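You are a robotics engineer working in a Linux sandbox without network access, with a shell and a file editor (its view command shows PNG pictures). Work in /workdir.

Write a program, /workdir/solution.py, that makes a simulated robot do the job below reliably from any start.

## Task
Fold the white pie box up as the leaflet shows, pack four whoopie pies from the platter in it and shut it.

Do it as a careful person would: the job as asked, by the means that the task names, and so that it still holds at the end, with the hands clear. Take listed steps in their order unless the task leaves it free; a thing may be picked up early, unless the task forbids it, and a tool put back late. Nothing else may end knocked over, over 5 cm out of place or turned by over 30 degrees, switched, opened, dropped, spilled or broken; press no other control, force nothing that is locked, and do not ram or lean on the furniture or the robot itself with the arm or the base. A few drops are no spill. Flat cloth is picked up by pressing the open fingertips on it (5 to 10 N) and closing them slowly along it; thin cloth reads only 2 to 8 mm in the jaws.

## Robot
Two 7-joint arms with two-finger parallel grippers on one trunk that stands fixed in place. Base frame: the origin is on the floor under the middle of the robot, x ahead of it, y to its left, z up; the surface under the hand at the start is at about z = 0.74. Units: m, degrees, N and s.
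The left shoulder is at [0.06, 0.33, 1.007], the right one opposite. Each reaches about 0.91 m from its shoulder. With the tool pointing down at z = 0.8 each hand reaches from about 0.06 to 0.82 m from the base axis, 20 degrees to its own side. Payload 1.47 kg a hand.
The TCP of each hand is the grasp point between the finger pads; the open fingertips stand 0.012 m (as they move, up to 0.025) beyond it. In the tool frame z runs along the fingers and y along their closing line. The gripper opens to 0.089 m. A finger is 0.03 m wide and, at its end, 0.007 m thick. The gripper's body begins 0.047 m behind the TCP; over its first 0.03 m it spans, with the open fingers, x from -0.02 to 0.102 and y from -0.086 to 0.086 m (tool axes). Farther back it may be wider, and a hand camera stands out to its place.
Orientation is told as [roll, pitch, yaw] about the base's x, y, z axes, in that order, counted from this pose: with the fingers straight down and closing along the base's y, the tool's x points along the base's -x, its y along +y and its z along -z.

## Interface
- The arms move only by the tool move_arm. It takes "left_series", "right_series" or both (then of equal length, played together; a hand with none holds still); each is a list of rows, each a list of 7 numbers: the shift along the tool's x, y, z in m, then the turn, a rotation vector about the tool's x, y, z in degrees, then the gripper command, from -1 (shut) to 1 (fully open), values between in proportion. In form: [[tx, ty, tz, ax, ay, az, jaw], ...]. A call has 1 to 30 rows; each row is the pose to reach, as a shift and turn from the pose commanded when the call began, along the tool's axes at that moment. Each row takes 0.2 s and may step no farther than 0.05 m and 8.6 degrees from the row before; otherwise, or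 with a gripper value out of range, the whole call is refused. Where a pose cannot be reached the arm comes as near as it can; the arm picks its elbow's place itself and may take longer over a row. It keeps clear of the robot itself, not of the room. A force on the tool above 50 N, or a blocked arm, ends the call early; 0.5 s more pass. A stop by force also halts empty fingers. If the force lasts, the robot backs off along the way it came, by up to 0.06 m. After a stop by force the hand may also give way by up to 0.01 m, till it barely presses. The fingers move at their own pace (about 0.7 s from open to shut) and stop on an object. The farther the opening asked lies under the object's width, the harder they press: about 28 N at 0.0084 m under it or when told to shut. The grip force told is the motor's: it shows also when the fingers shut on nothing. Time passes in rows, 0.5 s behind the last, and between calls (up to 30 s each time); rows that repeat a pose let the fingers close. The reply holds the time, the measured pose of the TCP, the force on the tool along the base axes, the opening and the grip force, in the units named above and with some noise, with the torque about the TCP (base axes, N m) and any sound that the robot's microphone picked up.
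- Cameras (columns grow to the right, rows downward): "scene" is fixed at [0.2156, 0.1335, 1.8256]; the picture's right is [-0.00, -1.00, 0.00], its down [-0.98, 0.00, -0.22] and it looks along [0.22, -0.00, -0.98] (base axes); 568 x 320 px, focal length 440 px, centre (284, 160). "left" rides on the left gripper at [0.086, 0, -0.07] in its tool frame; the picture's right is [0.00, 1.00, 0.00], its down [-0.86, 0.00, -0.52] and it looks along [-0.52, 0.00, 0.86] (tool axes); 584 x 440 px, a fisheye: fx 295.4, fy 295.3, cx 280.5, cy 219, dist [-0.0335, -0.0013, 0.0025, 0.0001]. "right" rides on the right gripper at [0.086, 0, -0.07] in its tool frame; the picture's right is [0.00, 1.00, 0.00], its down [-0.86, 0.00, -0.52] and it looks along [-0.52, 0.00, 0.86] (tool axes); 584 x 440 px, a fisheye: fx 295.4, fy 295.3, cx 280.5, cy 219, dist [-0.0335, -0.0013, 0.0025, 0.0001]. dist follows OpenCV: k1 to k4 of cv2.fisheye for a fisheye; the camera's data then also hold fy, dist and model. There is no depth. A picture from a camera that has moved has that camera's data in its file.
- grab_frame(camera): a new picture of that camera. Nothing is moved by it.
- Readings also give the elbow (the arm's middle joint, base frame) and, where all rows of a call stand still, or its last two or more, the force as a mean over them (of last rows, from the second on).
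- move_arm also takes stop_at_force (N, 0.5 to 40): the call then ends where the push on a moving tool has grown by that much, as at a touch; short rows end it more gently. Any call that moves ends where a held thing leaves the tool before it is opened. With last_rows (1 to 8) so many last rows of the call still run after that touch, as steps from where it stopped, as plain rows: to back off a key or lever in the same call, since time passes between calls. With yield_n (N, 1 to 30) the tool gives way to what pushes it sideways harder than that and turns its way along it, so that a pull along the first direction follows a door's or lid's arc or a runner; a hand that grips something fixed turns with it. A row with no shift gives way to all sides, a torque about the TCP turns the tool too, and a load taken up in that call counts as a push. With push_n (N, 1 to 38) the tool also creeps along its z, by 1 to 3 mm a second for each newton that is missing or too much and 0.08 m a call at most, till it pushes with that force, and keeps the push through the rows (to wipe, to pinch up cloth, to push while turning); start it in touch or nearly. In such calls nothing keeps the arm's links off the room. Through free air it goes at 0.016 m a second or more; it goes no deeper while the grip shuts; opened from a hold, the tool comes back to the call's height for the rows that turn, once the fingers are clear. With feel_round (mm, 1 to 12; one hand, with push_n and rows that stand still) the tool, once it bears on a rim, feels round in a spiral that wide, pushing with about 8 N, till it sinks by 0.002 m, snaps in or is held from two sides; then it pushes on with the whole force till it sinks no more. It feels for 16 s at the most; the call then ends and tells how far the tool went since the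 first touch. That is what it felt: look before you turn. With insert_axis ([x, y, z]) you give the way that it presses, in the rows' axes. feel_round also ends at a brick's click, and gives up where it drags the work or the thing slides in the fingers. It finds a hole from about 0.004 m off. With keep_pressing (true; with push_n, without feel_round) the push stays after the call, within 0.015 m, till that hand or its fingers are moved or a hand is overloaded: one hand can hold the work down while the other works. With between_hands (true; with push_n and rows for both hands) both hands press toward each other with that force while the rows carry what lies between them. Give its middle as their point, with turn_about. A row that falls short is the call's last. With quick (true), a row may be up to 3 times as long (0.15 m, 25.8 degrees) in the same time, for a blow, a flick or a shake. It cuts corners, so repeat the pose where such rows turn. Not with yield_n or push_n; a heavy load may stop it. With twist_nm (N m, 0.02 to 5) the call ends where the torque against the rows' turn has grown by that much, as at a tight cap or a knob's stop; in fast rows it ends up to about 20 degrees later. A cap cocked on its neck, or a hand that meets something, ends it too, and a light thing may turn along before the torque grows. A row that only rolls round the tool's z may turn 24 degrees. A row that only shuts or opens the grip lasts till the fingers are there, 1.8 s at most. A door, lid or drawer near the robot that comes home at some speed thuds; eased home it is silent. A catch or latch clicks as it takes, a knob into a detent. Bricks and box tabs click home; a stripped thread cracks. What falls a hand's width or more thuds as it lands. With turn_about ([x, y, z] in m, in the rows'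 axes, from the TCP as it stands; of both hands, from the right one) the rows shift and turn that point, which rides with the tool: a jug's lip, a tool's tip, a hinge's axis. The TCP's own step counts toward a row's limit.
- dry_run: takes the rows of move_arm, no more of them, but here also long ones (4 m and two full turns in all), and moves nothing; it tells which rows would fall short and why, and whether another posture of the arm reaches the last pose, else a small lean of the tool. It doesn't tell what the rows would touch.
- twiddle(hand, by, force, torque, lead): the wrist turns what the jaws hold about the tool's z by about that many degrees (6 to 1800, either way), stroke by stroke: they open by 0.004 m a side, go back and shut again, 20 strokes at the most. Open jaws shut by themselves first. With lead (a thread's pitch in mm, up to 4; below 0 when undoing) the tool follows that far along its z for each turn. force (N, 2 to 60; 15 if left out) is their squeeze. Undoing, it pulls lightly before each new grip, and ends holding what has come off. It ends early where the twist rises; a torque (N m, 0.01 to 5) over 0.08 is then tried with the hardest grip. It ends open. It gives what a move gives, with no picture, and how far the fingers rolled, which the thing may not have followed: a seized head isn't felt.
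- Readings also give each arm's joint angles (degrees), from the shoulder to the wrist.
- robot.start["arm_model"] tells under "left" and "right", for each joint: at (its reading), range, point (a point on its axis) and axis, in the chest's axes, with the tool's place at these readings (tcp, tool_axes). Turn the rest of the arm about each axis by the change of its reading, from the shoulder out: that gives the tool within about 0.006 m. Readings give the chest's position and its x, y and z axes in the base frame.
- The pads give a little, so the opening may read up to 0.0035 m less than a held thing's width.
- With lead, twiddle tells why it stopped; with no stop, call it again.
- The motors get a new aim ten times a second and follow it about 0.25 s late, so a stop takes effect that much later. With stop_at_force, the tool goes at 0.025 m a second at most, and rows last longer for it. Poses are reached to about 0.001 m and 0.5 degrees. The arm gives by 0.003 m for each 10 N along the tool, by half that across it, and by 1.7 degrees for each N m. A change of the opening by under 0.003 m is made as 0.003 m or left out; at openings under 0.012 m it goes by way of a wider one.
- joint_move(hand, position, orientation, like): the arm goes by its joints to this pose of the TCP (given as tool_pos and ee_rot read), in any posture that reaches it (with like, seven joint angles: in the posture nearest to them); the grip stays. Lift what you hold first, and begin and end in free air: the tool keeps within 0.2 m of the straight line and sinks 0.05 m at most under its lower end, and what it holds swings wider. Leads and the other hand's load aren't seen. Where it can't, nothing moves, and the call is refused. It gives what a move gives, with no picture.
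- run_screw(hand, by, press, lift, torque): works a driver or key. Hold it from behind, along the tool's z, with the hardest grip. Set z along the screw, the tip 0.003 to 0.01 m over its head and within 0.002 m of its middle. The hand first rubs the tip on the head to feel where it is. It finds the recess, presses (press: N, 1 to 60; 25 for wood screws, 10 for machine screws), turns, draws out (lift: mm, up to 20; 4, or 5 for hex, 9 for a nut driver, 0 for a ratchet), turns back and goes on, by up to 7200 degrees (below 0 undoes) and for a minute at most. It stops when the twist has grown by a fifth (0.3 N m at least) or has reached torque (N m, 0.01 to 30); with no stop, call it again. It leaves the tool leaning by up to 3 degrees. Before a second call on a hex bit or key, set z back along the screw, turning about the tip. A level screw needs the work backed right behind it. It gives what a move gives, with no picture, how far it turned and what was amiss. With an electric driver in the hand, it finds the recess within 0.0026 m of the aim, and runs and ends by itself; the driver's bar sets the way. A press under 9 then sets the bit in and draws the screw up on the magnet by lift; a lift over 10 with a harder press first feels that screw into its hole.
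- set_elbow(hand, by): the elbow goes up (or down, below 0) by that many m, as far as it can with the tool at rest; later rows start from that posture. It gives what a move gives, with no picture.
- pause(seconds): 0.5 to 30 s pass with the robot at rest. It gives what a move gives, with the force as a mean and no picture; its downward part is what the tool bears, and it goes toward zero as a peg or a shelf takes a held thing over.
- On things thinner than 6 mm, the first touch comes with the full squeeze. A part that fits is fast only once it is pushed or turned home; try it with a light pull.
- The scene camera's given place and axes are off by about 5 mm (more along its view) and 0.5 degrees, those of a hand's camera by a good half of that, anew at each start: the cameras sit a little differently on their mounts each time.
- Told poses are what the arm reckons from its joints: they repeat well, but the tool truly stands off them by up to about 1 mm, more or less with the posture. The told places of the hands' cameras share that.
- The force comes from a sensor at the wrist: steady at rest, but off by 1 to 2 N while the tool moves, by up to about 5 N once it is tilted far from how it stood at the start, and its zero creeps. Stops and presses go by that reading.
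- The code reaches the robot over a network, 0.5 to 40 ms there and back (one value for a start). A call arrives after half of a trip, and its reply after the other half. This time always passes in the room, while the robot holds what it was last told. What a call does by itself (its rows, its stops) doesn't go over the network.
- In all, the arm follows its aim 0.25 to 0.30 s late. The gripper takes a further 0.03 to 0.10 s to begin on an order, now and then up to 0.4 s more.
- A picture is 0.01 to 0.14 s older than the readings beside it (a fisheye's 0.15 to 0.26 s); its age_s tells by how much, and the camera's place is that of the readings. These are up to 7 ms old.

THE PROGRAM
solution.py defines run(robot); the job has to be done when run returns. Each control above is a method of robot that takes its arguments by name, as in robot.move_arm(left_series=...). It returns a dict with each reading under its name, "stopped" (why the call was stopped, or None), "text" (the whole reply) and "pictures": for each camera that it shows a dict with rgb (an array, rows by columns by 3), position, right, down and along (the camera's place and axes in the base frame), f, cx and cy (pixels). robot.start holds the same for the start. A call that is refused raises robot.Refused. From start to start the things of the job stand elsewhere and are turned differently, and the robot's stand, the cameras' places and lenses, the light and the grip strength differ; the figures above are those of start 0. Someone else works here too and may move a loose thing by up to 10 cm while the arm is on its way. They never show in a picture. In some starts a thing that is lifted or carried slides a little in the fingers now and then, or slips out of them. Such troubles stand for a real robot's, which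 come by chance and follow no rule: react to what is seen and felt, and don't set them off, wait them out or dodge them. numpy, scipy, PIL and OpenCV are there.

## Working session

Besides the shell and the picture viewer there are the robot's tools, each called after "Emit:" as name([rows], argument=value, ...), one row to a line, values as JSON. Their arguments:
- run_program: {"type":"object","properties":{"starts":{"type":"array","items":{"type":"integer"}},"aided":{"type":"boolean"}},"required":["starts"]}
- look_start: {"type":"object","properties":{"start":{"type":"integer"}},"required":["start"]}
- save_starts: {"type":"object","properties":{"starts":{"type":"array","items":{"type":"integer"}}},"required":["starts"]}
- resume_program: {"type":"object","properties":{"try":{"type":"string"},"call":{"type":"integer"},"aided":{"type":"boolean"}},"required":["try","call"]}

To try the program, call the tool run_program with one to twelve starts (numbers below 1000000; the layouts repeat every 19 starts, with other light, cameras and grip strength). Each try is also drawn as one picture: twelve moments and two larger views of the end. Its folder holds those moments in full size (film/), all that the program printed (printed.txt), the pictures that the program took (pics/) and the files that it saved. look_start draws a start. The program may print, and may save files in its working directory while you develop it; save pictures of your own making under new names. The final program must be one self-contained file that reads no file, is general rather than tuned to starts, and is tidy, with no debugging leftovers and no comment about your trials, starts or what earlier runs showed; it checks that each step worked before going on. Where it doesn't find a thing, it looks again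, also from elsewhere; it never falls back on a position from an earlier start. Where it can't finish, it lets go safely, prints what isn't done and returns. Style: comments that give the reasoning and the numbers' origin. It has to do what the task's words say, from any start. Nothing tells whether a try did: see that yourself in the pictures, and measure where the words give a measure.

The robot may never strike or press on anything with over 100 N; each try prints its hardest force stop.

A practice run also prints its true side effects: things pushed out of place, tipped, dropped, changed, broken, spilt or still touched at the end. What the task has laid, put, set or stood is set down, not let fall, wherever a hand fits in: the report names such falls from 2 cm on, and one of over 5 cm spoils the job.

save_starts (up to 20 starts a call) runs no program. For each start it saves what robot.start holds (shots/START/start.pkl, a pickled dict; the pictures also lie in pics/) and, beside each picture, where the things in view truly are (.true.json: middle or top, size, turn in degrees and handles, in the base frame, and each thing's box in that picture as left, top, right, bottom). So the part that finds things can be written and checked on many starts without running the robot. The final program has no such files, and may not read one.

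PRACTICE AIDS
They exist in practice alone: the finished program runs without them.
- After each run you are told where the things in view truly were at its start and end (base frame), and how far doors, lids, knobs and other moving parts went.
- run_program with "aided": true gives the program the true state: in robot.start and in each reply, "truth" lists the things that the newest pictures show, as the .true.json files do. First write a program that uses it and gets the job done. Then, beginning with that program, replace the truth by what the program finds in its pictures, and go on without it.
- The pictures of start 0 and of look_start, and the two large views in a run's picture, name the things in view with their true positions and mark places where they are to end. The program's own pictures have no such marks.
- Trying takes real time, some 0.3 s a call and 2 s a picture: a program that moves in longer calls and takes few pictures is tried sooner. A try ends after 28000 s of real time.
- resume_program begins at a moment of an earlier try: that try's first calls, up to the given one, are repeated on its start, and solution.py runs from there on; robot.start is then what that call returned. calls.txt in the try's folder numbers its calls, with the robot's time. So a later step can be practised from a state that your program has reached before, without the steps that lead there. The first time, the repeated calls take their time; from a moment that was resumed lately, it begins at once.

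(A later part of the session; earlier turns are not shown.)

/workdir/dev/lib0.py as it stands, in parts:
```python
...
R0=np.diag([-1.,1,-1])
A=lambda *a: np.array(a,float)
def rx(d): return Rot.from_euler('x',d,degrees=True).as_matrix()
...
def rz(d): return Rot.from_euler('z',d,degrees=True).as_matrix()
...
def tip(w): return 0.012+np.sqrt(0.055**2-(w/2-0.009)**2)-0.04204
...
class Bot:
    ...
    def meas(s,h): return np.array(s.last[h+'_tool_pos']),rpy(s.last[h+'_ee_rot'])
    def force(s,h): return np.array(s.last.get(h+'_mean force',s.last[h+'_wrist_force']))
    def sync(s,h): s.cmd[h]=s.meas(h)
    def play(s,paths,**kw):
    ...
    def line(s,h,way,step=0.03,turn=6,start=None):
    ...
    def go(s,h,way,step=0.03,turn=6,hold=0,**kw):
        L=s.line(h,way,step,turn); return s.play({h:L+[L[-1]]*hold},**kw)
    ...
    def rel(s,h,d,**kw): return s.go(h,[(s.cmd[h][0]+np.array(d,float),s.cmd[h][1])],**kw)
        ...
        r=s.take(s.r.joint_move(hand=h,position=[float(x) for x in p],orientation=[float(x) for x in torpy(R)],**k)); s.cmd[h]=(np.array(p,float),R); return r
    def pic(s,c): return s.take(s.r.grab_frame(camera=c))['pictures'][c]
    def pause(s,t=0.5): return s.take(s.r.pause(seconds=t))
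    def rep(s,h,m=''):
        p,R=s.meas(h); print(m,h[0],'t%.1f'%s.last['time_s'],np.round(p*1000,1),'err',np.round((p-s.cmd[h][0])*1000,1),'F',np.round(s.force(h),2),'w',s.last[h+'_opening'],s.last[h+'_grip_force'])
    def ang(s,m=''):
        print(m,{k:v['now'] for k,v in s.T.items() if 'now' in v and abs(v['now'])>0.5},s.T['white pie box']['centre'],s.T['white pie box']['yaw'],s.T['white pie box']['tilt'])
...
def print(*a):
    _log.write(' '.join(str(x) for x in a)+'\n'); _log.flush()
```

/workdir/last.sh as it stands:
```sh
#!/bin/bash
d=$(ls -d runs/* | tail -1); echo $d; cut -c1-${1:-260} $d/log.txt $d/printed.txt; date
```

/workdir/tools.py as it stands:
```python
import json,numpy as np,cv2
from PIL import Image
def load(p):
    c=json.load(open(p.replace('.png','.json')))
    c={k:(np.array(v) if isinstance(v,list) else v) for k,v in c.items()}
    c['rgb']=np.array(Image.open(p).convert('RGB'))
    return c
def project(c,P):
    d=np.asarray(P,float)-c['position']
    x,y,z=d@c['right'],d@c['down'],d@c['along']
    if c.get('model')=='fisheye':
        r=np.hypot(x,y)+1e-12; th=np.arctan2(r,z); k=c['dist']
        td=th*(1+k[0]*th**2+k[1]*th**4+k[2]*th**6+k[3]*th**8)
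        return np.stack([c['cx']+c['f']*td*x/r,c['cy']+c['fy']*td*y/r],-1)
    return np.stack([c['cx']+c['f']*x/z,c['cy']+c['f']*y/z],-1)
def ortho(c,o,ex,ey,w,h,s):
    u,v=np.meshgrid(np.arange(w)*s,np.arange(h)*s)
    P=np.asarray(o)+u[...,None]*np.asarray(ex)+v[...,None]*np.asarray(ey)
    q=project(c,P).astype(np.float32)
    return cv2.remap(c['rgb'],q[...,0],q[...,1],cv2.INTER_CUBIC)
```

```bash
cd /workdir; ./last.sh
```

```text
runs/010_start0
 l t5.9 [510.4 259.6 780.2] err [ 0.2 -0.3 -0.1] F [0.94 1.47 0.74] w 0.0 22.8
   >> ['stopped in row 4 (left hand): force']
 l t7.2 [510.6 259.4 769.7] err [0. 0. 0.] F [0.7 1.8 2. ] w 0.0 22.2
 l t10.2 [509.3 259.8 767.7] err [ 6.7  0.4 14. ] F [ 6.08  1.56 23.86] w 0.0 21.7
 r t15.9 [285.7 258.4 764.7] err [-1.  -0.3  0.5] F [-2.18  0.23  0.97] w 0.0 21.2
 r t18.2 [286.4 259.1 764.5] err [-11.2   1.4   0.3] F [-14.24  -3.74   4.56] w 0.0 22.2
 l t18.2 [509.2 259.8 767.7] err [ 6.6  0.4 14. ] F [ 6.6   1.59 23.42] w 0.0 22.3
 {} [0.443, 0.244, 0.741] -5.0 0
4 r t19.7 [286.5 259.2 764.5] err [-11.2   1.5  -2.5] F [-12.83  -0.04   0.48] w 0.0 22.1
 {} [0.443, 0.244, 0.741] -6.0 0
    Ft -0.48 N 12.77
8 r t21.2 [286.5 259.2 766.6] err [-11.5   1.5  -3.1] F [-12.14   0.74  -0.83] w 0.0 22.3
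 {'left side': 2.5} [0.443, 0.244, 0.741] -6.0 0
    Ft 1.36 N 12.11
12 r t22.8 [286.8 259.3 769.4] err [-11.7   1.7  -3. ] F [-11.91   1.09  -1.42] w 0.0 22.0
 {'left side': 5.5} [0.443, 0.244, 0.741] -6.0 0
    Ft 2.56 N 11.77
16 r t24.3 [287.6 259.2 771.7] err [-11.6   1.7  -3.4] F [-13.17   0.92  -1.53] w 0.0 21.5
 {'left side': 7.9} [0.443, 0.244, 0.742] -6.0 0
    Ft 3.33 N 12.86
20 r t25.8 [287.7 259.4 773.9] err [-12.3   1.9  -3.8] F [-12.78   0.86  -2.02] w 0.0 22.1
 {'left side': 9.7} [0.443, 0.244, 0.742] -6.0 0
    Ft 4.15 N 12.28
24 r t27.3 [288.1 259.3 776.3] err [-12.9   1.9  -4. ] F [-14.01   0.34  -1.8 ] w 0.0 21.6
 {'left side': 10.7} [0.443, 0.244, 0.742] -6.0 1
    Ft 4.36 N 13.40
28 r t28.9 [288.6 259.6 778.5] err [-13.6   2.3  -4.3] F [-15.25   0.18  -1.59] w 0.0 22.2
 {'right side': 0.8, 'left side': 11.9} [0.443, 0.244, 0.743] -6.0 1
    Ft 4.69 N 14.55
32 r t30.4 [289.3 259.2 781.9] err [-14.3   2.1  -3.3] F [-15.14   0.95  -1.4 ] w 0.0 21.8
 {'right side': 1.5, 'left side': 12.5} [0.444, 0.244, 0.744] -6.0 2
    Ft 4.65 N 14.50
36 r t31.9 [290.2 259.  783.9] err [-15.    2.   -3.5] F [-16.27   1.1   -1.32] w 0.0 21.5
 {'right side': 1.7, 'left side': 14.0, 'back wall': 0.6} [0.444, 0.244, 0.744] -6.0 2
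    Ft 5.22 N 15.50
42 r t33.6 [294.7 259.1 789.4] err [-13.    2.4  -1.2] F [-15.8   -0.45   1.87] w 0.0 21.9
 {'right side': 1.3, 'left side': 28.9} [0.445, 0.244, 0.741] -6.0 0
    Ft 5.94 N 14.64
48 r t35.4 [297.5 259.1 793.8] err [-13.2   2.6   0.2] F [-16.29  -1.74   4.32] w 0.0 22.0
 {'right side': 1.3, 'left side': 34.7} [0.445, 0.244, 0.741] -6.0 0
    Ft 5.59 N 15.66
54 r t37.1 [300.9 259.1 798.2] err [-13.    2.9   2. ] F [-17.53  -3.73   7.33] w 0.0 22.0
 {'right side': 1.3, 'left side': 40.9} [0.445, 0.244, 0.741] -6.0 0
    Ft 5.66 N 17.73
60 r t38.8 [305.6 258.9 803. ] err [-11.7   3.1   4.6] F [-16.97  -4.92  10.35] w 0.0 22.2
 {'right side': 1.3, 'left side': 48.7} [0.445, 0.245, 0.741] -6.0 0
    Ft 5.52 N 18.62
released {'right side': 1.3, 'left side': 21.1} [0.444, 0.245, 0.741] -6.0 0
-0.105 r t44.9 [323.9 254.9 791.8] err [ 0.4 -0.4 -0.4] F [ 0.01 -0.13 -0.18] w 0.0 22.7
 {'right side': 1.3, 'left side': 21.1} [0.444, 0.245, 0.741] -6.0 0
    Ft 0.16 N -0.09
released {'right side': 1.3, 'left side': 21.1} [0.444, 0.245, 0.741] -6.0 0
-0.093 r t50.7 [335.5 253.6 792.2] err [ 0.  -0.5 -0. ] F [ 0.04 -0.05 -0.23] w 0.0 22.5
 {'right side': 1.3, 'left side': 21.1} [0.444, 0.244, 0.741] -6.0 0
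    Ft 0.20 N -0.12
released {'right side': 1.3, 'left side': 21.1} [0.443, 0.244, 0.741] -6.0 0
-0.08 r t57.2 [348.9 252.4 792.4] err [ 0.5 -0.5  0.2] F [ 0.03 -0.07  0.03] w 0.0 22.2
 {'right side': 1.3, 'left side': 21.1} [0.443, 0.244, 0.741] -6.0 0
    Ft -0.04 N -0.02
released {'right side': 1.3, 'left side': 21.1} [0.443, 0.244, 0.741] -6.0 0
-0.07 r t64.2 [359.  251.4 792.2] err [ 0.6 -0.6 -0. ] F [ 0.02 -0.01 -0.23] w 0.0 22.8
 {'right side': 1.3, 'left side': 21.1} [0.443, 0.244, 0.741] -6.0 0
    Ft 0.21 N -0.10
released {'right side': 1.3, 'left side': 21.1} [0.443, 0.244, 0.741] -6.0 0
-0.06 r t71.8 [368.6 250.  792.4] err [ 0.3 -1.   0.2] F [ 0.    0.02 -0.22] w 0.0 22.1
 {'right side': 1.3, 'left side': 21.1} [0.443, 0.244, 0.741] -5.0 0
    Ft 0.21 N -0.08
released {'right side': 1.3, 'left side': 21.1} [0.443, 0.244, 0.741] -5.0 0
later {'right side': 1.3, 'left side': 21.1} [0.442, 0.244, 0.741] -5.0 0
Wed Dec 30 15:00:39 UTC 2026
```

```bash
cd /workdir; cat runs/010_start0/calls.txt | tr '\n' ';'; cat > dev/e2.py <<'E'
def run(robot):
    b=Bot(robot)
    B=rz(-5.6); C=A(0.444,0.2445,0.74)
    W=lambda u,v,z: C+B@A(u,v,z)
    t=tip(0)
    def at(u,v,z,R): return W(u,v,z)-t*R[:,2]
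    RR=B@R0
    P=lambda u,v,z: at(u-0.015,v,z,RR)
    b.rel('left',(0,0,0.02))
    RL=B@rx(-35)@R0
    b.go('left',[(at(0.0,0.075,0.02,RL),RL)],hold=2); b.rep('left')
    b.rel('left',(0,0,-0.03),step=0.005,stop_at_force=2); b.rep('left')
    b.rel('left',(-0.002,0,-0.012),step=0.002,hold=3); b.rep('left')
    b.held={'left'}
    def ft(a):
        F=-B.T@b.force('right'); r=np.radians(b.T['left side']['now']); print('    Ft %.2f N %.2f'%(F[2]*np.cos(r)+F[0]*np.sin(r),F[0]*np.cos(r)-F[2]*np.sin(r)))
    b.go('right',[(P(-0.16,0.02,0.03),RR),(P(-0.16,0.02,0.008),RR),(P(-0.14,0.02,0.008),RR)],hold=2)
    L=0.0475
    way=[(P(-0.0915-L*np.cos(r),0.02,L*np.sin(r)-0.008),RR) for r in np.radians(np.arange(24,61,4))]
    b.go('right',way,step=0.003,hold=3); b.rep('right'); b.ang()
    for uu in (-0.10,-0.09,-0.08,-0.07,-0.06,-0.05):
        b.go('right',[(P(-0.125,0.02,0.033),RR),(P(uu,0.02,0.033),RR)],step=0.005,hold=3); b.rep('right',uu); b.ang(); ft(0)
        b.go('right',[(P(-0.14,0.02,0.033),RR)],step=0.01,hold=3); b.ang('released')
    b.go('right',[(P(-0.05,0.02,0.033),RR)],step=0.005,hold=3); b.ang(); ft(0)
    b.play({'right':[(*b.cmd['right'],0)]*30}); b.ang();ft(0)
    b.go('right',[(P(-0.14,0.02,0.033),RR)],step=0.01,hold=3); b.ang('released')
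    b.pic('right')
    b.pause(20); b.ang('later')
    b.pause(30); b.ang('later')
E
cat dev/lib0.py dev/e2.py > solution.py
```

```text
1 1.4 s move_arm;2 5.9 s move_arm;3 7.2 s move_arm;4 10.2 s move_arm;5 15.9 s move_arm;6 18.2 s move_arm;7 19.7 s move_arm;8 21.2 s move_arm;9 22.8 s move_arm;10 24.3 s move_arm;11 25.8 s move_arm;12 27.3 s move_arm;13 28.9 s move_arm;14 30.4 s move_arm;15 31.9 s move_arm;16 33.6 s move_arm;17 35.4 s move_arm;18 37.1 s move_arm;19 38.8 s move_arm;20 38.8 s grab_frame;21 41.5 s move_arm;22 44.9 s move_arm;23 47.0 s move_arm;24 50.7 s move_arm;25 53.0 s move_arm;26 57.2 s move_arm;27 59.7 s move_arm;28 64.2 s move_arm;29 66.9 s move_arm;30 71.8 s move_arm;31 74.8 s move_arm;32 74.8 s grab_frame;33 95.3 s pause;
```

Emit:
resume_program(try="runs/010_start0", call=21, aided=true)

```text
start 0: the program ran to its end; ended at 156 s after 24 calls; force stops 0; side effects: pie box is still touched; picture: runs/011_start0/film.png
truly, at the start (base frame, m): white pie box middle [0.443, 0.244, 0.741], turned -5.0 degrees; whoopie pie middle [0.549, -0.105, 0.766], turned 172.0 degrees; white pie box inside top [0.443, 0.246, 0.743], turned -5.0 degrees; whoopie pie middle [0.598, -0.183, 0.766], turned 102.0 degrees; whoopie pie middle [0.476, -0.151, 0.766], turned -118.0 degrees; whoopie pie middle [0.525, -0.229, 0.766], turned 32.0 degrees; white pie box front wall middle [0.431, 0.122, 0.741], turned to -0.0 degrees (shut 90.0, open 0.0); white pie box wall top middle [0.428, 0.093, 0.741], turned to -0.0 degrees (shut 90.0, open 0.0); platter middle [0.537, -0.167, 0.746], turned 32.0 degrees; white pie box inner wall middle [0.426, 0.065, 0.741], turned to 0.0 degrees (shut 90.0, open 0.0); white pie box right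 front ear middle [0.548, 0.111, 0.741], turned to -0.0 degrees (shut 90.0, open 0.0); white pie box left front ear middle [0.315, 0.133, 0.741], turned to -0.0 degrees (shut 90.0, open 0.0); white pie box right side middle [0.559, 0.233, 0.741], turned to 0.0 degrees (shut 90.0, open 0.0); white pie box left side middle [0.326, 0.255, 0.741], turned to 0.0 degrees (shut 90.0, open 0.0); white pie box back wall middle [0.454, 0.366, 0.741], turned to -0.0 degrees (shut 90.0, open 0.0); leaflet middle [0.745, 0.223, 0.873], turned -92.0 degrees
truly, at the end (base frame, m): white pie box middle [0.441, 0.245, 0.741], turned -6.0 degrees; whoopie pie middle [0.549, -0.105, 0.766], turned 172.0 degrees; white pie box inside top [0.441, 0.247, 0.743], turned -6.0 degrees; whoopie pie middle [0.598, -0.183, 0.766], turned 102.0 degrees; whoopie pie middle [0.476, -0.151, 0.766], turned -118.0 degrees; whoopie pie middle [0.525, -0.229, 0.766], turned 32.0 degrees; white pie box back wall middle [0.453, 0.367, 0.741], turned to 0.0 degrees (shut 90.0, open 0.0); white pie box left side middle [0.347, 0.254, 0.767], turned to 83.5 degrees (shut 90.0, open 0.0); white pie box left back ear middle [0.358, 0.376, 0.767], turned to -1.0 degrees (shut 90.0, open 0.0); white pie box right back ear middle [0.569, 0.355, 0.742], turned to 0.0 degrees (shut 90.0, open 0.0); white pie box right side middle [0.558, 0.234, 0.742], turned to 1.3 degrees (shut 90.0, open 0.0); white pie box lid middle [0.464, 0.483, 0.741], turned to -0.0 degrees (shut 90.0, open 0.0); white pie box left front ear middle [0.335, 0.132, 0.767], turned to -0.9 degrees (shut 90.0, open 0.0); white pie box left lid wing middle [0.358, 0.497, 0.742], turned to 0.0 degrees (shut 90.0, open 0.0); white pie box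 right lid wing middle [0.571, 0.476, 0.742], turned to 0.2 degrees (shut 90.0, open 0.0); white pie box front wall middle [0.429, 0.123, 0.742], turned to 0.1 degrees (shut 90.0, open 0.0)
truly, parts that move: white pie box front wall turns from 90 (shut) to 0 (open) degrees: -0 at the start, -0 to 0.2 on the way, 0.1 at the end; white pie box wall top turns from 90 (shut) to 0 (open) degrees: -0 at the start, -0 to -0 on the way, -0 at the end; white pie box inner wall turns from 90 (shut) to 0 (open) degrees: 0 at the start, 0 to 0 on the way, -0 at the end; white pie box right front ear turns from 90 (shut) to 0 (open) degrees: -0 at the start, -0 to -0 on the way, 0 at the end; white pie box left front ear turns from 90 (shut) to 0 (open) degrees: -0 at the start, -13.3 to -0 on the way, -0.9 at the end; white pie box right side turns from 90 (shut) to 0 (open) degrees: 0 at the start, 0 to 1.7 on the way, 1.3 at the end; white pie box left side turns from 90 (shut) to 0 (open) degrees: 0 at the start, 0 to 141 on the way, 83.5 at the end; white pie box back wall turns from 90 (shut) to 0 (open) degrees: -0 at the start, -0 to 0.6 on the way, 0 at the end
```

```bash
cd /workdir; ./last.sh
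```

```text
runs/011_start0
 l t44.0 [445.6 332.6 768.6] err [ -7.1  -0.4 -11.2] F [0.51 2.03 1.05] w 0.0 22.2
   >> ['stopped in row 2 (left hand): force']
 l t45.0 [445.6 333.  766.2] err [0. 0. 0.] F [0.4 2.2 2. ] w 0.0 22.5
 l t47.5 [445.5 333.3 764.4] err [ 1.9  0.3 10.2] F [-1.19  2.15 21.64] w 0.0 22.4
 r t54.3 [311.  278.8 798.7] err [-5.3  1.7  1.3] F [-6.96 -0.86  3.02] w 0.0 22.3
 {'right side': 1.3, 'left side': 61.2} [0.44, 0.245, 0.741] -6.0 0
-0.1 r t56.9 [328.6 277.1 798.6] err [-2.9  1.5  1.4] F [-4.24  0.86  1.57] w 0.0 22.0
 {'right side': 1.3, 'left side': 82.5} [0.44, 0.245, 0.741] -6.0 0
    Ft 4.06 N 2.12
released {'right side': 1.3, 'left side': 40.7} [0.44, 0.245, 0.741] -6.0 0
-0.09 r t61.9 [337.2 275.8 798. ] err [-4.3  1.1  0.8] F [-5.49 -1.19  1.94] w 0.0 22.2
 {'right side': 1.3, 'left side': 92.8} [0.441, 0.245, 0.741] -6.0 0
    Ft 5.44 N 1.68
released {'right side': 1.3, 'left side': 46.4} [0.441, 0.245, 0.741] -6.0 0
-0.08 r t67.5 [346.8 274.7 796.3] err [-4.6  1.  -0.9] F [-5.61  0.44 -0.12] w 0.0 22.0
 {'right side': 1.3, 'left side': 110.1} [0.441, 0.245, 0.741] -6.0 0
    Ft 5.24 N -2.05
released {'right side': 1.3, 'left side': 55.6} [0.441, 0.245, 0.741] -6.0 0
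-0.07 r t73.8 [358.1 272.9 796.5] err [-3.3  0.2 -0.7] F [-4.92  0.45  0.45] w 0.0 21.8
 {'right side': 1.3, 'left side': 127.0} [0.441, 0.245, 0.741] -6.0 0
    Ft 4.22 N -2.61
released {'right side': 1.3, 'left side': 65.1} [0.441, 0.245, 0.741] -6.0 0
-0.06 r t80.6 [367.5 272.8 797.6] err [-3.8  1.1  0.4] F [-6.11  0.06  1.77] w 0.0 22.0
 {'right side': 1.3, 'left side': 135.7, 'left front ear': -2.5, 'left back ear': -2.4} [0.441, 0.245, 0.741] -6.0 0
    Ft 5.52 N -3.12
released {'right side': 1.3, 'left side': 72.1, 'left front ear': -1.2, 'left back ear': -1.2} [0.441, 0.245, 0.741] -6.0 0
-0.05 r t88.1 [379.4 272.5 800.4] err [-1.9  1.8  3.2] F [-8.    0.79  3.11] w 0.0 22.6
 {'right side': 1.3, 'left side': 138.8, 'left front ear': -11.1, 'left back ear': -11.1} [0.441, 0.245, 0.741] -6.0 0
    Ft 7.64 N -4.00
released {'right side': 1.3, 'left side': 60.3, 'left front ear': -0.7, 'left back ear': -0.8} [0.441, 0.245, 0.741] -6.0 0
 {'right side': 1.3, 'left side': 140.8, 'left front ear': -12.6, 'left back ear': -12.6} [0.441, 0.245, 0.741] -6.0 0
    Ft 7.78 N -4.71
 {'right side': 1.3, 'left side': 141.0, 'left front ear': -13.3, 'left back ear': -13.3} [0.442, 0.245, 0.741] -6.0 0
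    Ft 6.46 N -3.79
released {'right side': 1.3, 'left side': 83.5, 'left front ear': -0.9, 'left back ear': -1.0} [0.442, 0.245, 0.741] -6.0 0
later {'right side': 1.3, 'left side': 83.5, 'left front ear': -0.9, 'left back ear': -1.0} [0.441, 0.245, 0.741] -6.0 0
later {'right side': 1.3, 'left side': 83.5, 'left front ear': -0.9, 'left back ear': -1.0} [0.441, 0.245, 0.741] -6.0 0
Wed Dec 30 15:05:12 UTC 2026
```

```bash
cd /workdir; cat runs/011_start0/calls.txt | tr '\n' ';'; cat > dev/e2.py <<'E'
def run(robot):
    b=Bot(robot)
    B=rz(-5.6); C=A(0.444,0.2445,0.74)
    W=lambda u,v,z: C+B@A(u,v,z)
    t=tip(0)
    def at(u,v,z,R): return W(u,v,z)-t*R[:,2]
    RR=B@R0
    P=lambda u,v,z: at(u-0.015,v,z,RR)
    b.rel('left',(0,0,0.02))
    RL=B@rx(-35)@R0
    b.sync('left')
    b.go('left',[(at(0.0,0.075,0.02,RL),RL)],hold=2); b.rep('left')
    b.rel('left',(0,0,-0.03),step=0.005,stop_at_force=2); b.rep('left')
    b.rel('left',(-0.002,0,-0.012),step=0.002,hold=3); b.rep('left')
    b.held={'left'}
    def ft(m=''):
        F=-B.T@b.force('right'); a=b.T['left side']['now']; r=np.radians(a)
        q=B.T@(b.meas('right')[0]-A(*b.T['left side']['pivot']))+A(0.015,0,-t)
        print(m,'t %.1f ang %.1f  M %.3f'%(b.last['time_s'],a,q[2]*F[0]-q[0]*F[2]),np.round(F,1),np.round(q*1000,1), b.T['left front ear']['now'])
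    b.go('right',[(P(-0.16,0.02,0.03),RR),(P(-0.16,0.02,0.008),RR),(P(-0.14,0.02,0.008),RR)],hold=2)
    L=0.0475
    way=[(P(-0.0915-L*np.cos(r),0.02,L*np.sin(r)-0.008),RR) for r in np.radians(np.arange(24,61,4))]
    b.go('right',way,step=0.003,hold=3); b.rep('right'); b.ang()
    for n in (0,5,10,20,40,80,160):
        b.go('right',[(P(-0.125,0.02,0.033),RR),(P(-0.07,0.02,0.033),RR)],step=0.02,hold=3); ft('in')
        for k in range(0,n,20):
            b.play({'right':[(*b.cmd['right'],0)]*min(n,20)}); ft('  hold')
        b.go('right',[(P(-0.135,0.02,0.033),RR)],step=0.02,hold=3); ft('released')
    b.pause(10); ft('later')
    b.pause(30); ft('later')
E
cat dev/lib0.py dev/e2.py > solution.py
```

```text
1 1.4 s move_arm;2 5.9 s move_arm;3 7.2 s move_arm;4 10.2 s move_arm;5 15.9 s move_arm;6 18.2 s move_arm;7 19.7 s move_arm;8 21.2 s move_arm;9 22.8 s move_arm;10 24.3 s move_arm;11 25.8 s move_arm;12 27.3 s move_arm;13 28.9 s move_arm;14 30.4 s move_arm;15 31.9 s move_arm;16 33.6 s move_arm;17 35.4 s move_arm;18 37.1 s move_arm;19 38.8 s move_arm;20 38.8 s grab_frame;21 41.5 s move_arm;22 42.2 s move_arm;23 44.0 s move_arm;24 45.0 s move_arm;25 47.5 s move_arm;26 49.0 s move_arm;27 54.3 s move_arm;28 56.9 s move_arm;29 58.8 s move_arm;30 61.9 s move_arm;31 64.0 s move_arm;32 67.5 s move_arm;33 69.9 s move_arm;34 73.8 s move_arm;35 76.3 s move_arm;36 80.6 s move_arm;37 83.4 s move_arm;38 88.1 s move_arm;39 91.0 s move_arm;40 95.7 s move_arm;41 102.3 s move_arm;42 105.2 s move_arm;43 105.2 s grab_frame;44 125.7 s pause;45 156.2 s pause;
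```

Emit:
resume_program(try="runs/010_start0", call=21, aided=true)

```text
start 0: the program ran to its end; ended at 194 s after 39 calls; force stops 0; side effects: pie box is still touched; picture: runs/012_start0/film.png
truly, at the start (base frame, m): white pie box middle [0.443, 0.244, 0.741], turned -5.0 degrees; whoopie pie middle [0.549, -0.105, 0.766], turned 172.0 degrees; white pie box inside top [0.443, 0.246, 0.743], turned -5.0 degrees; whoopie pie middle [0.598, -0.183, 0.766], turned 102.0 degrees; whoopie pie middle [0.476, -0.151, 0.766], turned -118.0 degrees; whoopie pie middle [0.525, -0.229, 0.766], turned 32.0 degrees; white pie box front wall middle [0.431, 0.122, 0.741], turned to -0.0 degrees (shut 90.0, open 0.0); white pie box wall top middle [0.428, 0.093, 0.741], turned to -0.0 degrees (shut 90.0, open 0.0); platter middle [0.537, -0.167, 0.746], turned 32.0 degrees; white pie box inner wall middle [0.426, 0.065, 0.741], turned to 0.0 degrees (shut 90.0, open 0.0); white pie box right front ear middle [0.548, 0.111, 0.741], turned to -0.0 degrees (shut 90.0, open 0.0); white pie box left front ear middle [0.315, 0.133, 0.741], turned to -0.0 degrees (shut 90.0, open 0.0); white pie box right side middle [0.559, 0.233, 0.741], turned to 0.0 degrees (shut 90.0, open 0.0); white pie box left side middle [0.326, 0.255, 0.741], turned to 0.0 degrees (shut 90.0, open 0.0); white pie box back wall middle [0.454, 0.366, 0.741], turned to -0.0 degrees (shut 90.0, open 0.0); leaflet middle [0.745, 0.223, 0.873], turned -92.0 degrees
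truly, at the end (base frame, m): white pie box middle [0.44, 0.245, 0.741], turned -6.0 degrees; whoopie pie middle [0.549, -0.105, 0.766], turned 172.0 degrees; white pie box inside top [0.441, 0.247, 0.743], turned -6.0 degrees; whoopie pie middle [0.598, -0.183, 0.766], turned 102.0 degrees; whoopie pie middle [0.476, -0.151, 0.766], turned -118.0 degrees; whoopie pie middle [0.525, -0.229, 0.766], turned 32.0 degrees; white pie box back wall middle [0.453, 0.367, 0.741], turned to 0.0 degrees (shut 90.0, open 0.0); white pie box left side middle [0.343, 0.255, 0.766], turned to 75.7 degrees (shut 90.0, open 0.0); white pie box left back ear middle [0.356, 0.376, 0.766], turned to 0.0 degrees (shut 90.0, open 0.0); white pie box right back ear middle [0.569, 0.354, 0.742], turned to 0.0 degrees (shut 90.0, open 0.0); white pie box right side middle [0.557, 0.233, 0.742], turned to 1.3 degrees (shut 90.0, open 0.0); white pie box lid middle [0.465, 0.483, 0.741], turned to -0.0 degrees (shut 90.0, open 0.0); white pie box left front ear middle [0.331, 0.133, 0.766], turned to 0.0 degrees (shut 90.0, open 0.0); white pie box right lid wing middle [0.572, 0.476, 0.742], turned to 0.2 degrees (shut 90.0, open 0.0); white pie box left lid wing middle [0.359, 0.498, 0.742], turned to 0.0 degrees (shut 90.0, open 0.0); white pie box front wall middle [0.428, 0.124, 0.742], turned to 0.2 degrees (shut 90.0, open 0.0)
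truly, parts that move: white pie box front wall turns from 90 (shut) to 0 (open) degrees: -0 at the start, -0 to 0.2 on the way, 0.2 at the end; white pie box wall top turns from 90 (shut) to 0 (open) degrees: -0 at the start, -0 to -0 on the way, -0 at the end; white pie box inner wall turns from 90 (shut) to 0 (open) degrees: 0 at the start, 0 to 0 on the way, -0 at the end; white pie box right front ear turns from 90 (shut) to 0 (open) degrees: -0 at the start, -0 to -0 on the way, 0 at the end; white pie box left front ear turns from 90 (shut) to 0 (open) degrees: -0 at the start, -0 to -0 on the way, 0 at the end; white pie box right side turns from 90 (shut) to 0 (open) degrees: 0 at the start, 0 to 1.3 on the way, 1.3 at the end; white pie box left side turns from 90 (shut) to 0 (open) degrees: 0 at the start, 0 to 128.2 on the way, 75.7 at the end; white pie box back wall turns from 90 (shut) to 0 (open) degrees: -0 at the start, -0 to -0 on the way, 0 at the end
```

```bash
cd /workdir; ./last.sh
```

```text
runs/012_start0
 l t43.8 [453.6 333.4 780. ] err [0.9 0.4 0.2] F [0.31 1.92 1.09] w 0.0 22.2
   >> ['stopped in row 5 (left hand): force']
 l t45.2 [453.7 333.6 765.8] err [0. 0. 0.] F [0.6 2.  2.2] w 0.0 22.5
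 l t47.7 [453.7 333.9 764.4] err [ 2.   0.3 10.6] F [-0.9   1.98 21.86] w 0.0 22.4
 r t54.6 [311.1 278.8 798.6] err [-5.2  1.7  1.2] F [-6.9  -1.18  2.4 ] w 0.0 21.9
 {'right side': 1.3, 'left side': 61.8} [0.44, 0.245, 0.741] -6.0 0
in t 56.5 ang 126.4  M 0.171 [ 5.   0.1 -0.5] [21.8 19.9 32.1] 0.0
released t 58.5 ang 64.4  M 0.010 [-0.1 -0.1  0.3] [-39.5  18.5  32.5] 0.0
in t 60.4 ang 127.6  M 0.150 [ 4.5  0.5 -0.3] [23.  19.2 32. ] 0.0
  hold t 61.9 ang 127.7  M 0.149 [ 4.4  0.5 -0.4] [23.1 19.2 31.9] 0.0
released t 63.8 ang 71.1  M 0.020 [0.2 0.2 0.3] [-39.4  18.9  32.2] 0.0
in t 65.8 ang 127.5  M 0.138 [ 4.2 -0.  -0.2] [23.  18.7 32. ] 0.0
  hold t 68.3 ang 127.5  M 0.130 [ 3.9 -0.1 -0.3] [23.1 18.7 32.1] 0.0
released t 70.2 ang 74.2  M 0.021 [ 0.  -0.2  0.5] [-39.5  18.5  32. ] 0.0
in t 72.1 ang 128.2  M 0.143 [ 4.   0.5 -0.7] [23.2 19.2 31.6] 0.0
  hold t 76.6 ang 128.2  M 0.143 [ 3.8  0.6 -1. ] [23.3 19.2 31.6] 0.0
released t 78.6 ang 75.8  M 0.011 [ 0.  -0.1  0.2] [-39.4  18.4  31.9] 0.0
in t 80.5 ang 127.9  M 0.127 [ 3.6  0.6 -0.5] [23.4 19.1 32.1] 0.0
  hold t 85.0 ang 127.9  M 0.131 [ 3.6  1.  -0.7] [23.5 19.1 32.1] 0.0
  hold t 89.5 ang 127.9  M 0.129 [ 3.5  1.  -0.7] [23.5 19.1 32.1] 0.0
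released t 91.5 ang 75.8  M 0.005 [-0.  -0.1  0.2] [-39.4  18.7  32.5] 0.0
in t 93.4 ang 127.3  M 0.129 [ 3.3  0.7 -0.9] [23.4 19.  32.5] 0.0
  hold t 97.9 ang 127.3  M 0.129 [ 3.2  0.8 -1.1] [23.4 19.  32.5] 0.0
  hold t 102.5 ang 127.3  M 0.128 [ 3.1  0.8 -1.1] [23.4 19.  32.5] 0.0
  hold t 107.0 ang 127.3  M 0.127 [ 3.1  0.8 -1.1] [23.4 19.  32.5] 0.0
  hold t 111.5 ang 127.3  M 0.126 [ 3.1  0.7 -1.1] [23.4 19.1 32.5] 0.0
released t 113.4 ang 75.8  M 0.004 [-0.  -0.   0.1] [-39.5  18.6  32.1] 0.0
in t 115.3 ang 126.7  M 0.126 [ 3.7 -0.6 -0.3] [22.7 19.4 32.5] 0.0
  hold t 119.9 ang 126.7  M 0.123 [ 3.6 -0.8 -0.3] [21.9 19.3 32.5] 0.0
  hold t 124.4 ang 126.7  M 0.122 [ 3.5 -0.6 -0.3] [22.  19.2 32.5] 0.0
  hold t 128.9 ang 126.7  M 0.121 [ 3.5 -0.6 -0.4] [22.  19.2 32.5] 0.0
  hold t 133.4 ang 126.7  M 0.121 [ 3.4 -0.5 -0.4] [22.1 19.1 32.5] 0.0
  hold t 138.0 ang 126.7  M 0.120 [ 3.4 -0.5 -0.4] [22.1 19.1 32.5] 0.0
  hold t 142.5 ang 126.7  M 0.120 [ 3.4 -0.4 -0.4] [22.1 19.1 32.5] 0.0
  hold t 147.0 ang 126.7  M 0.120 [ 3.4 -0.4 -0.5] [22.1 19.1 32.5] 0.0
  hold t 151.5 ang 126.7  M 0.120 [ 3.3 -0.4 -0.5] [22.2 19.1 32.5] 0.0
released t 153.5 ang 75.8  M 0.001 [-0.1 -0.   0.2] [-40.5  18.7  32.4] 0.0
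later t 164.0 ang 75.7  M -0.004 [-0.3  0.   0.1] [-40.5  18.7  32.3] 0.0
later t 194.5 ang 75.7  M -0.002 [-0.3 -0.   0.2] [-39.5  18.8  32.3] 0.0
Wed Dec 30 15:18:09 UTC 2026
```

```bash
cd /workdir; python3 - <<'E'
from tools import *
import pickle
s=0.0025
ims=[]
for i in range(19):
    d=pickle.load(open(f'shots/{i}/start.pkl','rb'))
    c=d['pictures']['scene']
    im=ortho(c,(0.95,0.90,0.74),(0,-1,0),(-1,0,0),int(1.4/s),int(0.8/s),s)
    for x in (0.25,0.6): cv2.line(im,(0,int((0.95-x)/s)),(im.shape[1],int((0.95-x)/s)),(255,255,0))
    for y in (0.0,0.7): cv2.line(im,(int((0.9-y)/s),0),(int((0.9-y)/s),im.shape[0]),(255,255,0))
    cv2.putText(im,str(i),(5,20),0,0.7,(255,0,0),2)
    ims.append(cv2.resize(im,None,fx=0.75,fy=0.75,interpolation=cv2.INTER_AREA))
    print(i,d['left_joint angles'],d['right_joint angles'])
ims.append(ims[0]*0)
Image.fromarray(np.vstack([np.hstack(ims[k:k+4]) for k in range(0,20,4)])).save('/tmp/m1.png')
E
```

```text
0 [44.0, -10.2, -15.7, 116.1, -2.9, 73.9, -150.7] [79.2, -33.4, -48.3, 127.2, -24.9, 77.6, -138.3]
1 [40.3, -10.6, -12.8, 118.0, -2.5, 72.3, -151.5] [86.0, -22.2, -51.3, 115.4, -17.5, 79.3, -139.7]
2 [85.0, -40.4, -54.4, 120.2, -32.1, 86.7, -139.8] [104.0, -31.5, -90.7, 110.7, -33.3, 72.1, -155.5]
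3 [5.4, 10.7, 24.9, 94.6, -4.5, 75.8, -148.9] [-57.4, -36.2, 37.7, 125.2, 21.3, 85.2, 152.7]
4 [93.8, -25.4, -71.1, 121.7, -25.7, 69.2, -145.5] [114.7, -38.5, -89.2, 101.3, -39.0, 81.6, -147.6]
5 [39.4, -11.4, -13.3, 124.7, -2.7, 66.5, -152.4] [82.2, -25.4, -49.7, 121.6, -19.6, 76.3, -139.8]
6 [60.9, -22.3, -22.1, 118.7, -8.3, 82.2, -138.5] [81.0, -30.3, -46.3, 116.9, -21.5, 85.3, -139.3]
7 [23.6, 4.8, 13.6, 105.8, -1.2, 69.5, -142.5] [59.1, -44.3, -39.9, 127.6, -26.6, 89.3, -151.7]
8 [-22.1, 13.6, 38.0, 101.1, -9.0, 68.3, -161.6] [93.0, -41.0, -61.1, 123.3, -35.5, 81.5, -134.8]
9 [38.0, -21.7, -16.3, 126.5, -6.2, 74.5, -155.5] [79.6, -32.6, -47.9, 125.4, -24.1, 78.9, -138.5]
10 [25.2, 5.0, 12.6, 97.6, -1.2, 77.5, -142.0] [-60.2, -31.5, 38.4, 123.1, 19.1, 82.8, 151.4]
11 [40.1, -11.4, -13.1, 118.9, -2.7, 72.3, -151.8] [-52.7, 41.1, 85.2, 98.0, -41.6, 80.9, -141.1]
12 [36.9, -10.7, 2.4, 110.4, 0.5, 80.2, -140.9] [-78.1, -22.7, 51.9, 120.2, 18.3, 75.0, 146.8]
13 [39.7, -15.3, -14.4, 118.9, -3.9, 76.0, -153.2] [80.0, -34.5, -45.1, 118.1, -23.7, 88.0, -138.7]
14 [39.8, -14.0, -13.9, 118.8, -3.4, 74.8, -152.8] [80.4, -32.0, -46.8, 120.8, -23.0, 82.9, -138.7]
15 [16.4, -2.7, 1.8, 119.1, 0.1, 63.5, -161.7] [82.5, -29.8, -48.8, 120.8, -22.2, 80.7, -138.6]
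16 [39.8, -14.5, -14.1, 118.3, -3.6, 75.8, -153.0] [84.0, -25.3, -48.8, 113.9, -18.9, 83.7, -139.7]
17 [53.7, -23.0, -27.5, 117.7, -10.4, 83.0, -150.7] [42.0, -7.6, -13.2, 119.0, -1.9, 68.5, -150.4]
18 [39.1, -15.1, -14.3, 124.1, -4.0, 70.6, -153.4] [83.1, -21.2, -50.7, 120.5, -16.9, 73.9, -140.7]
```

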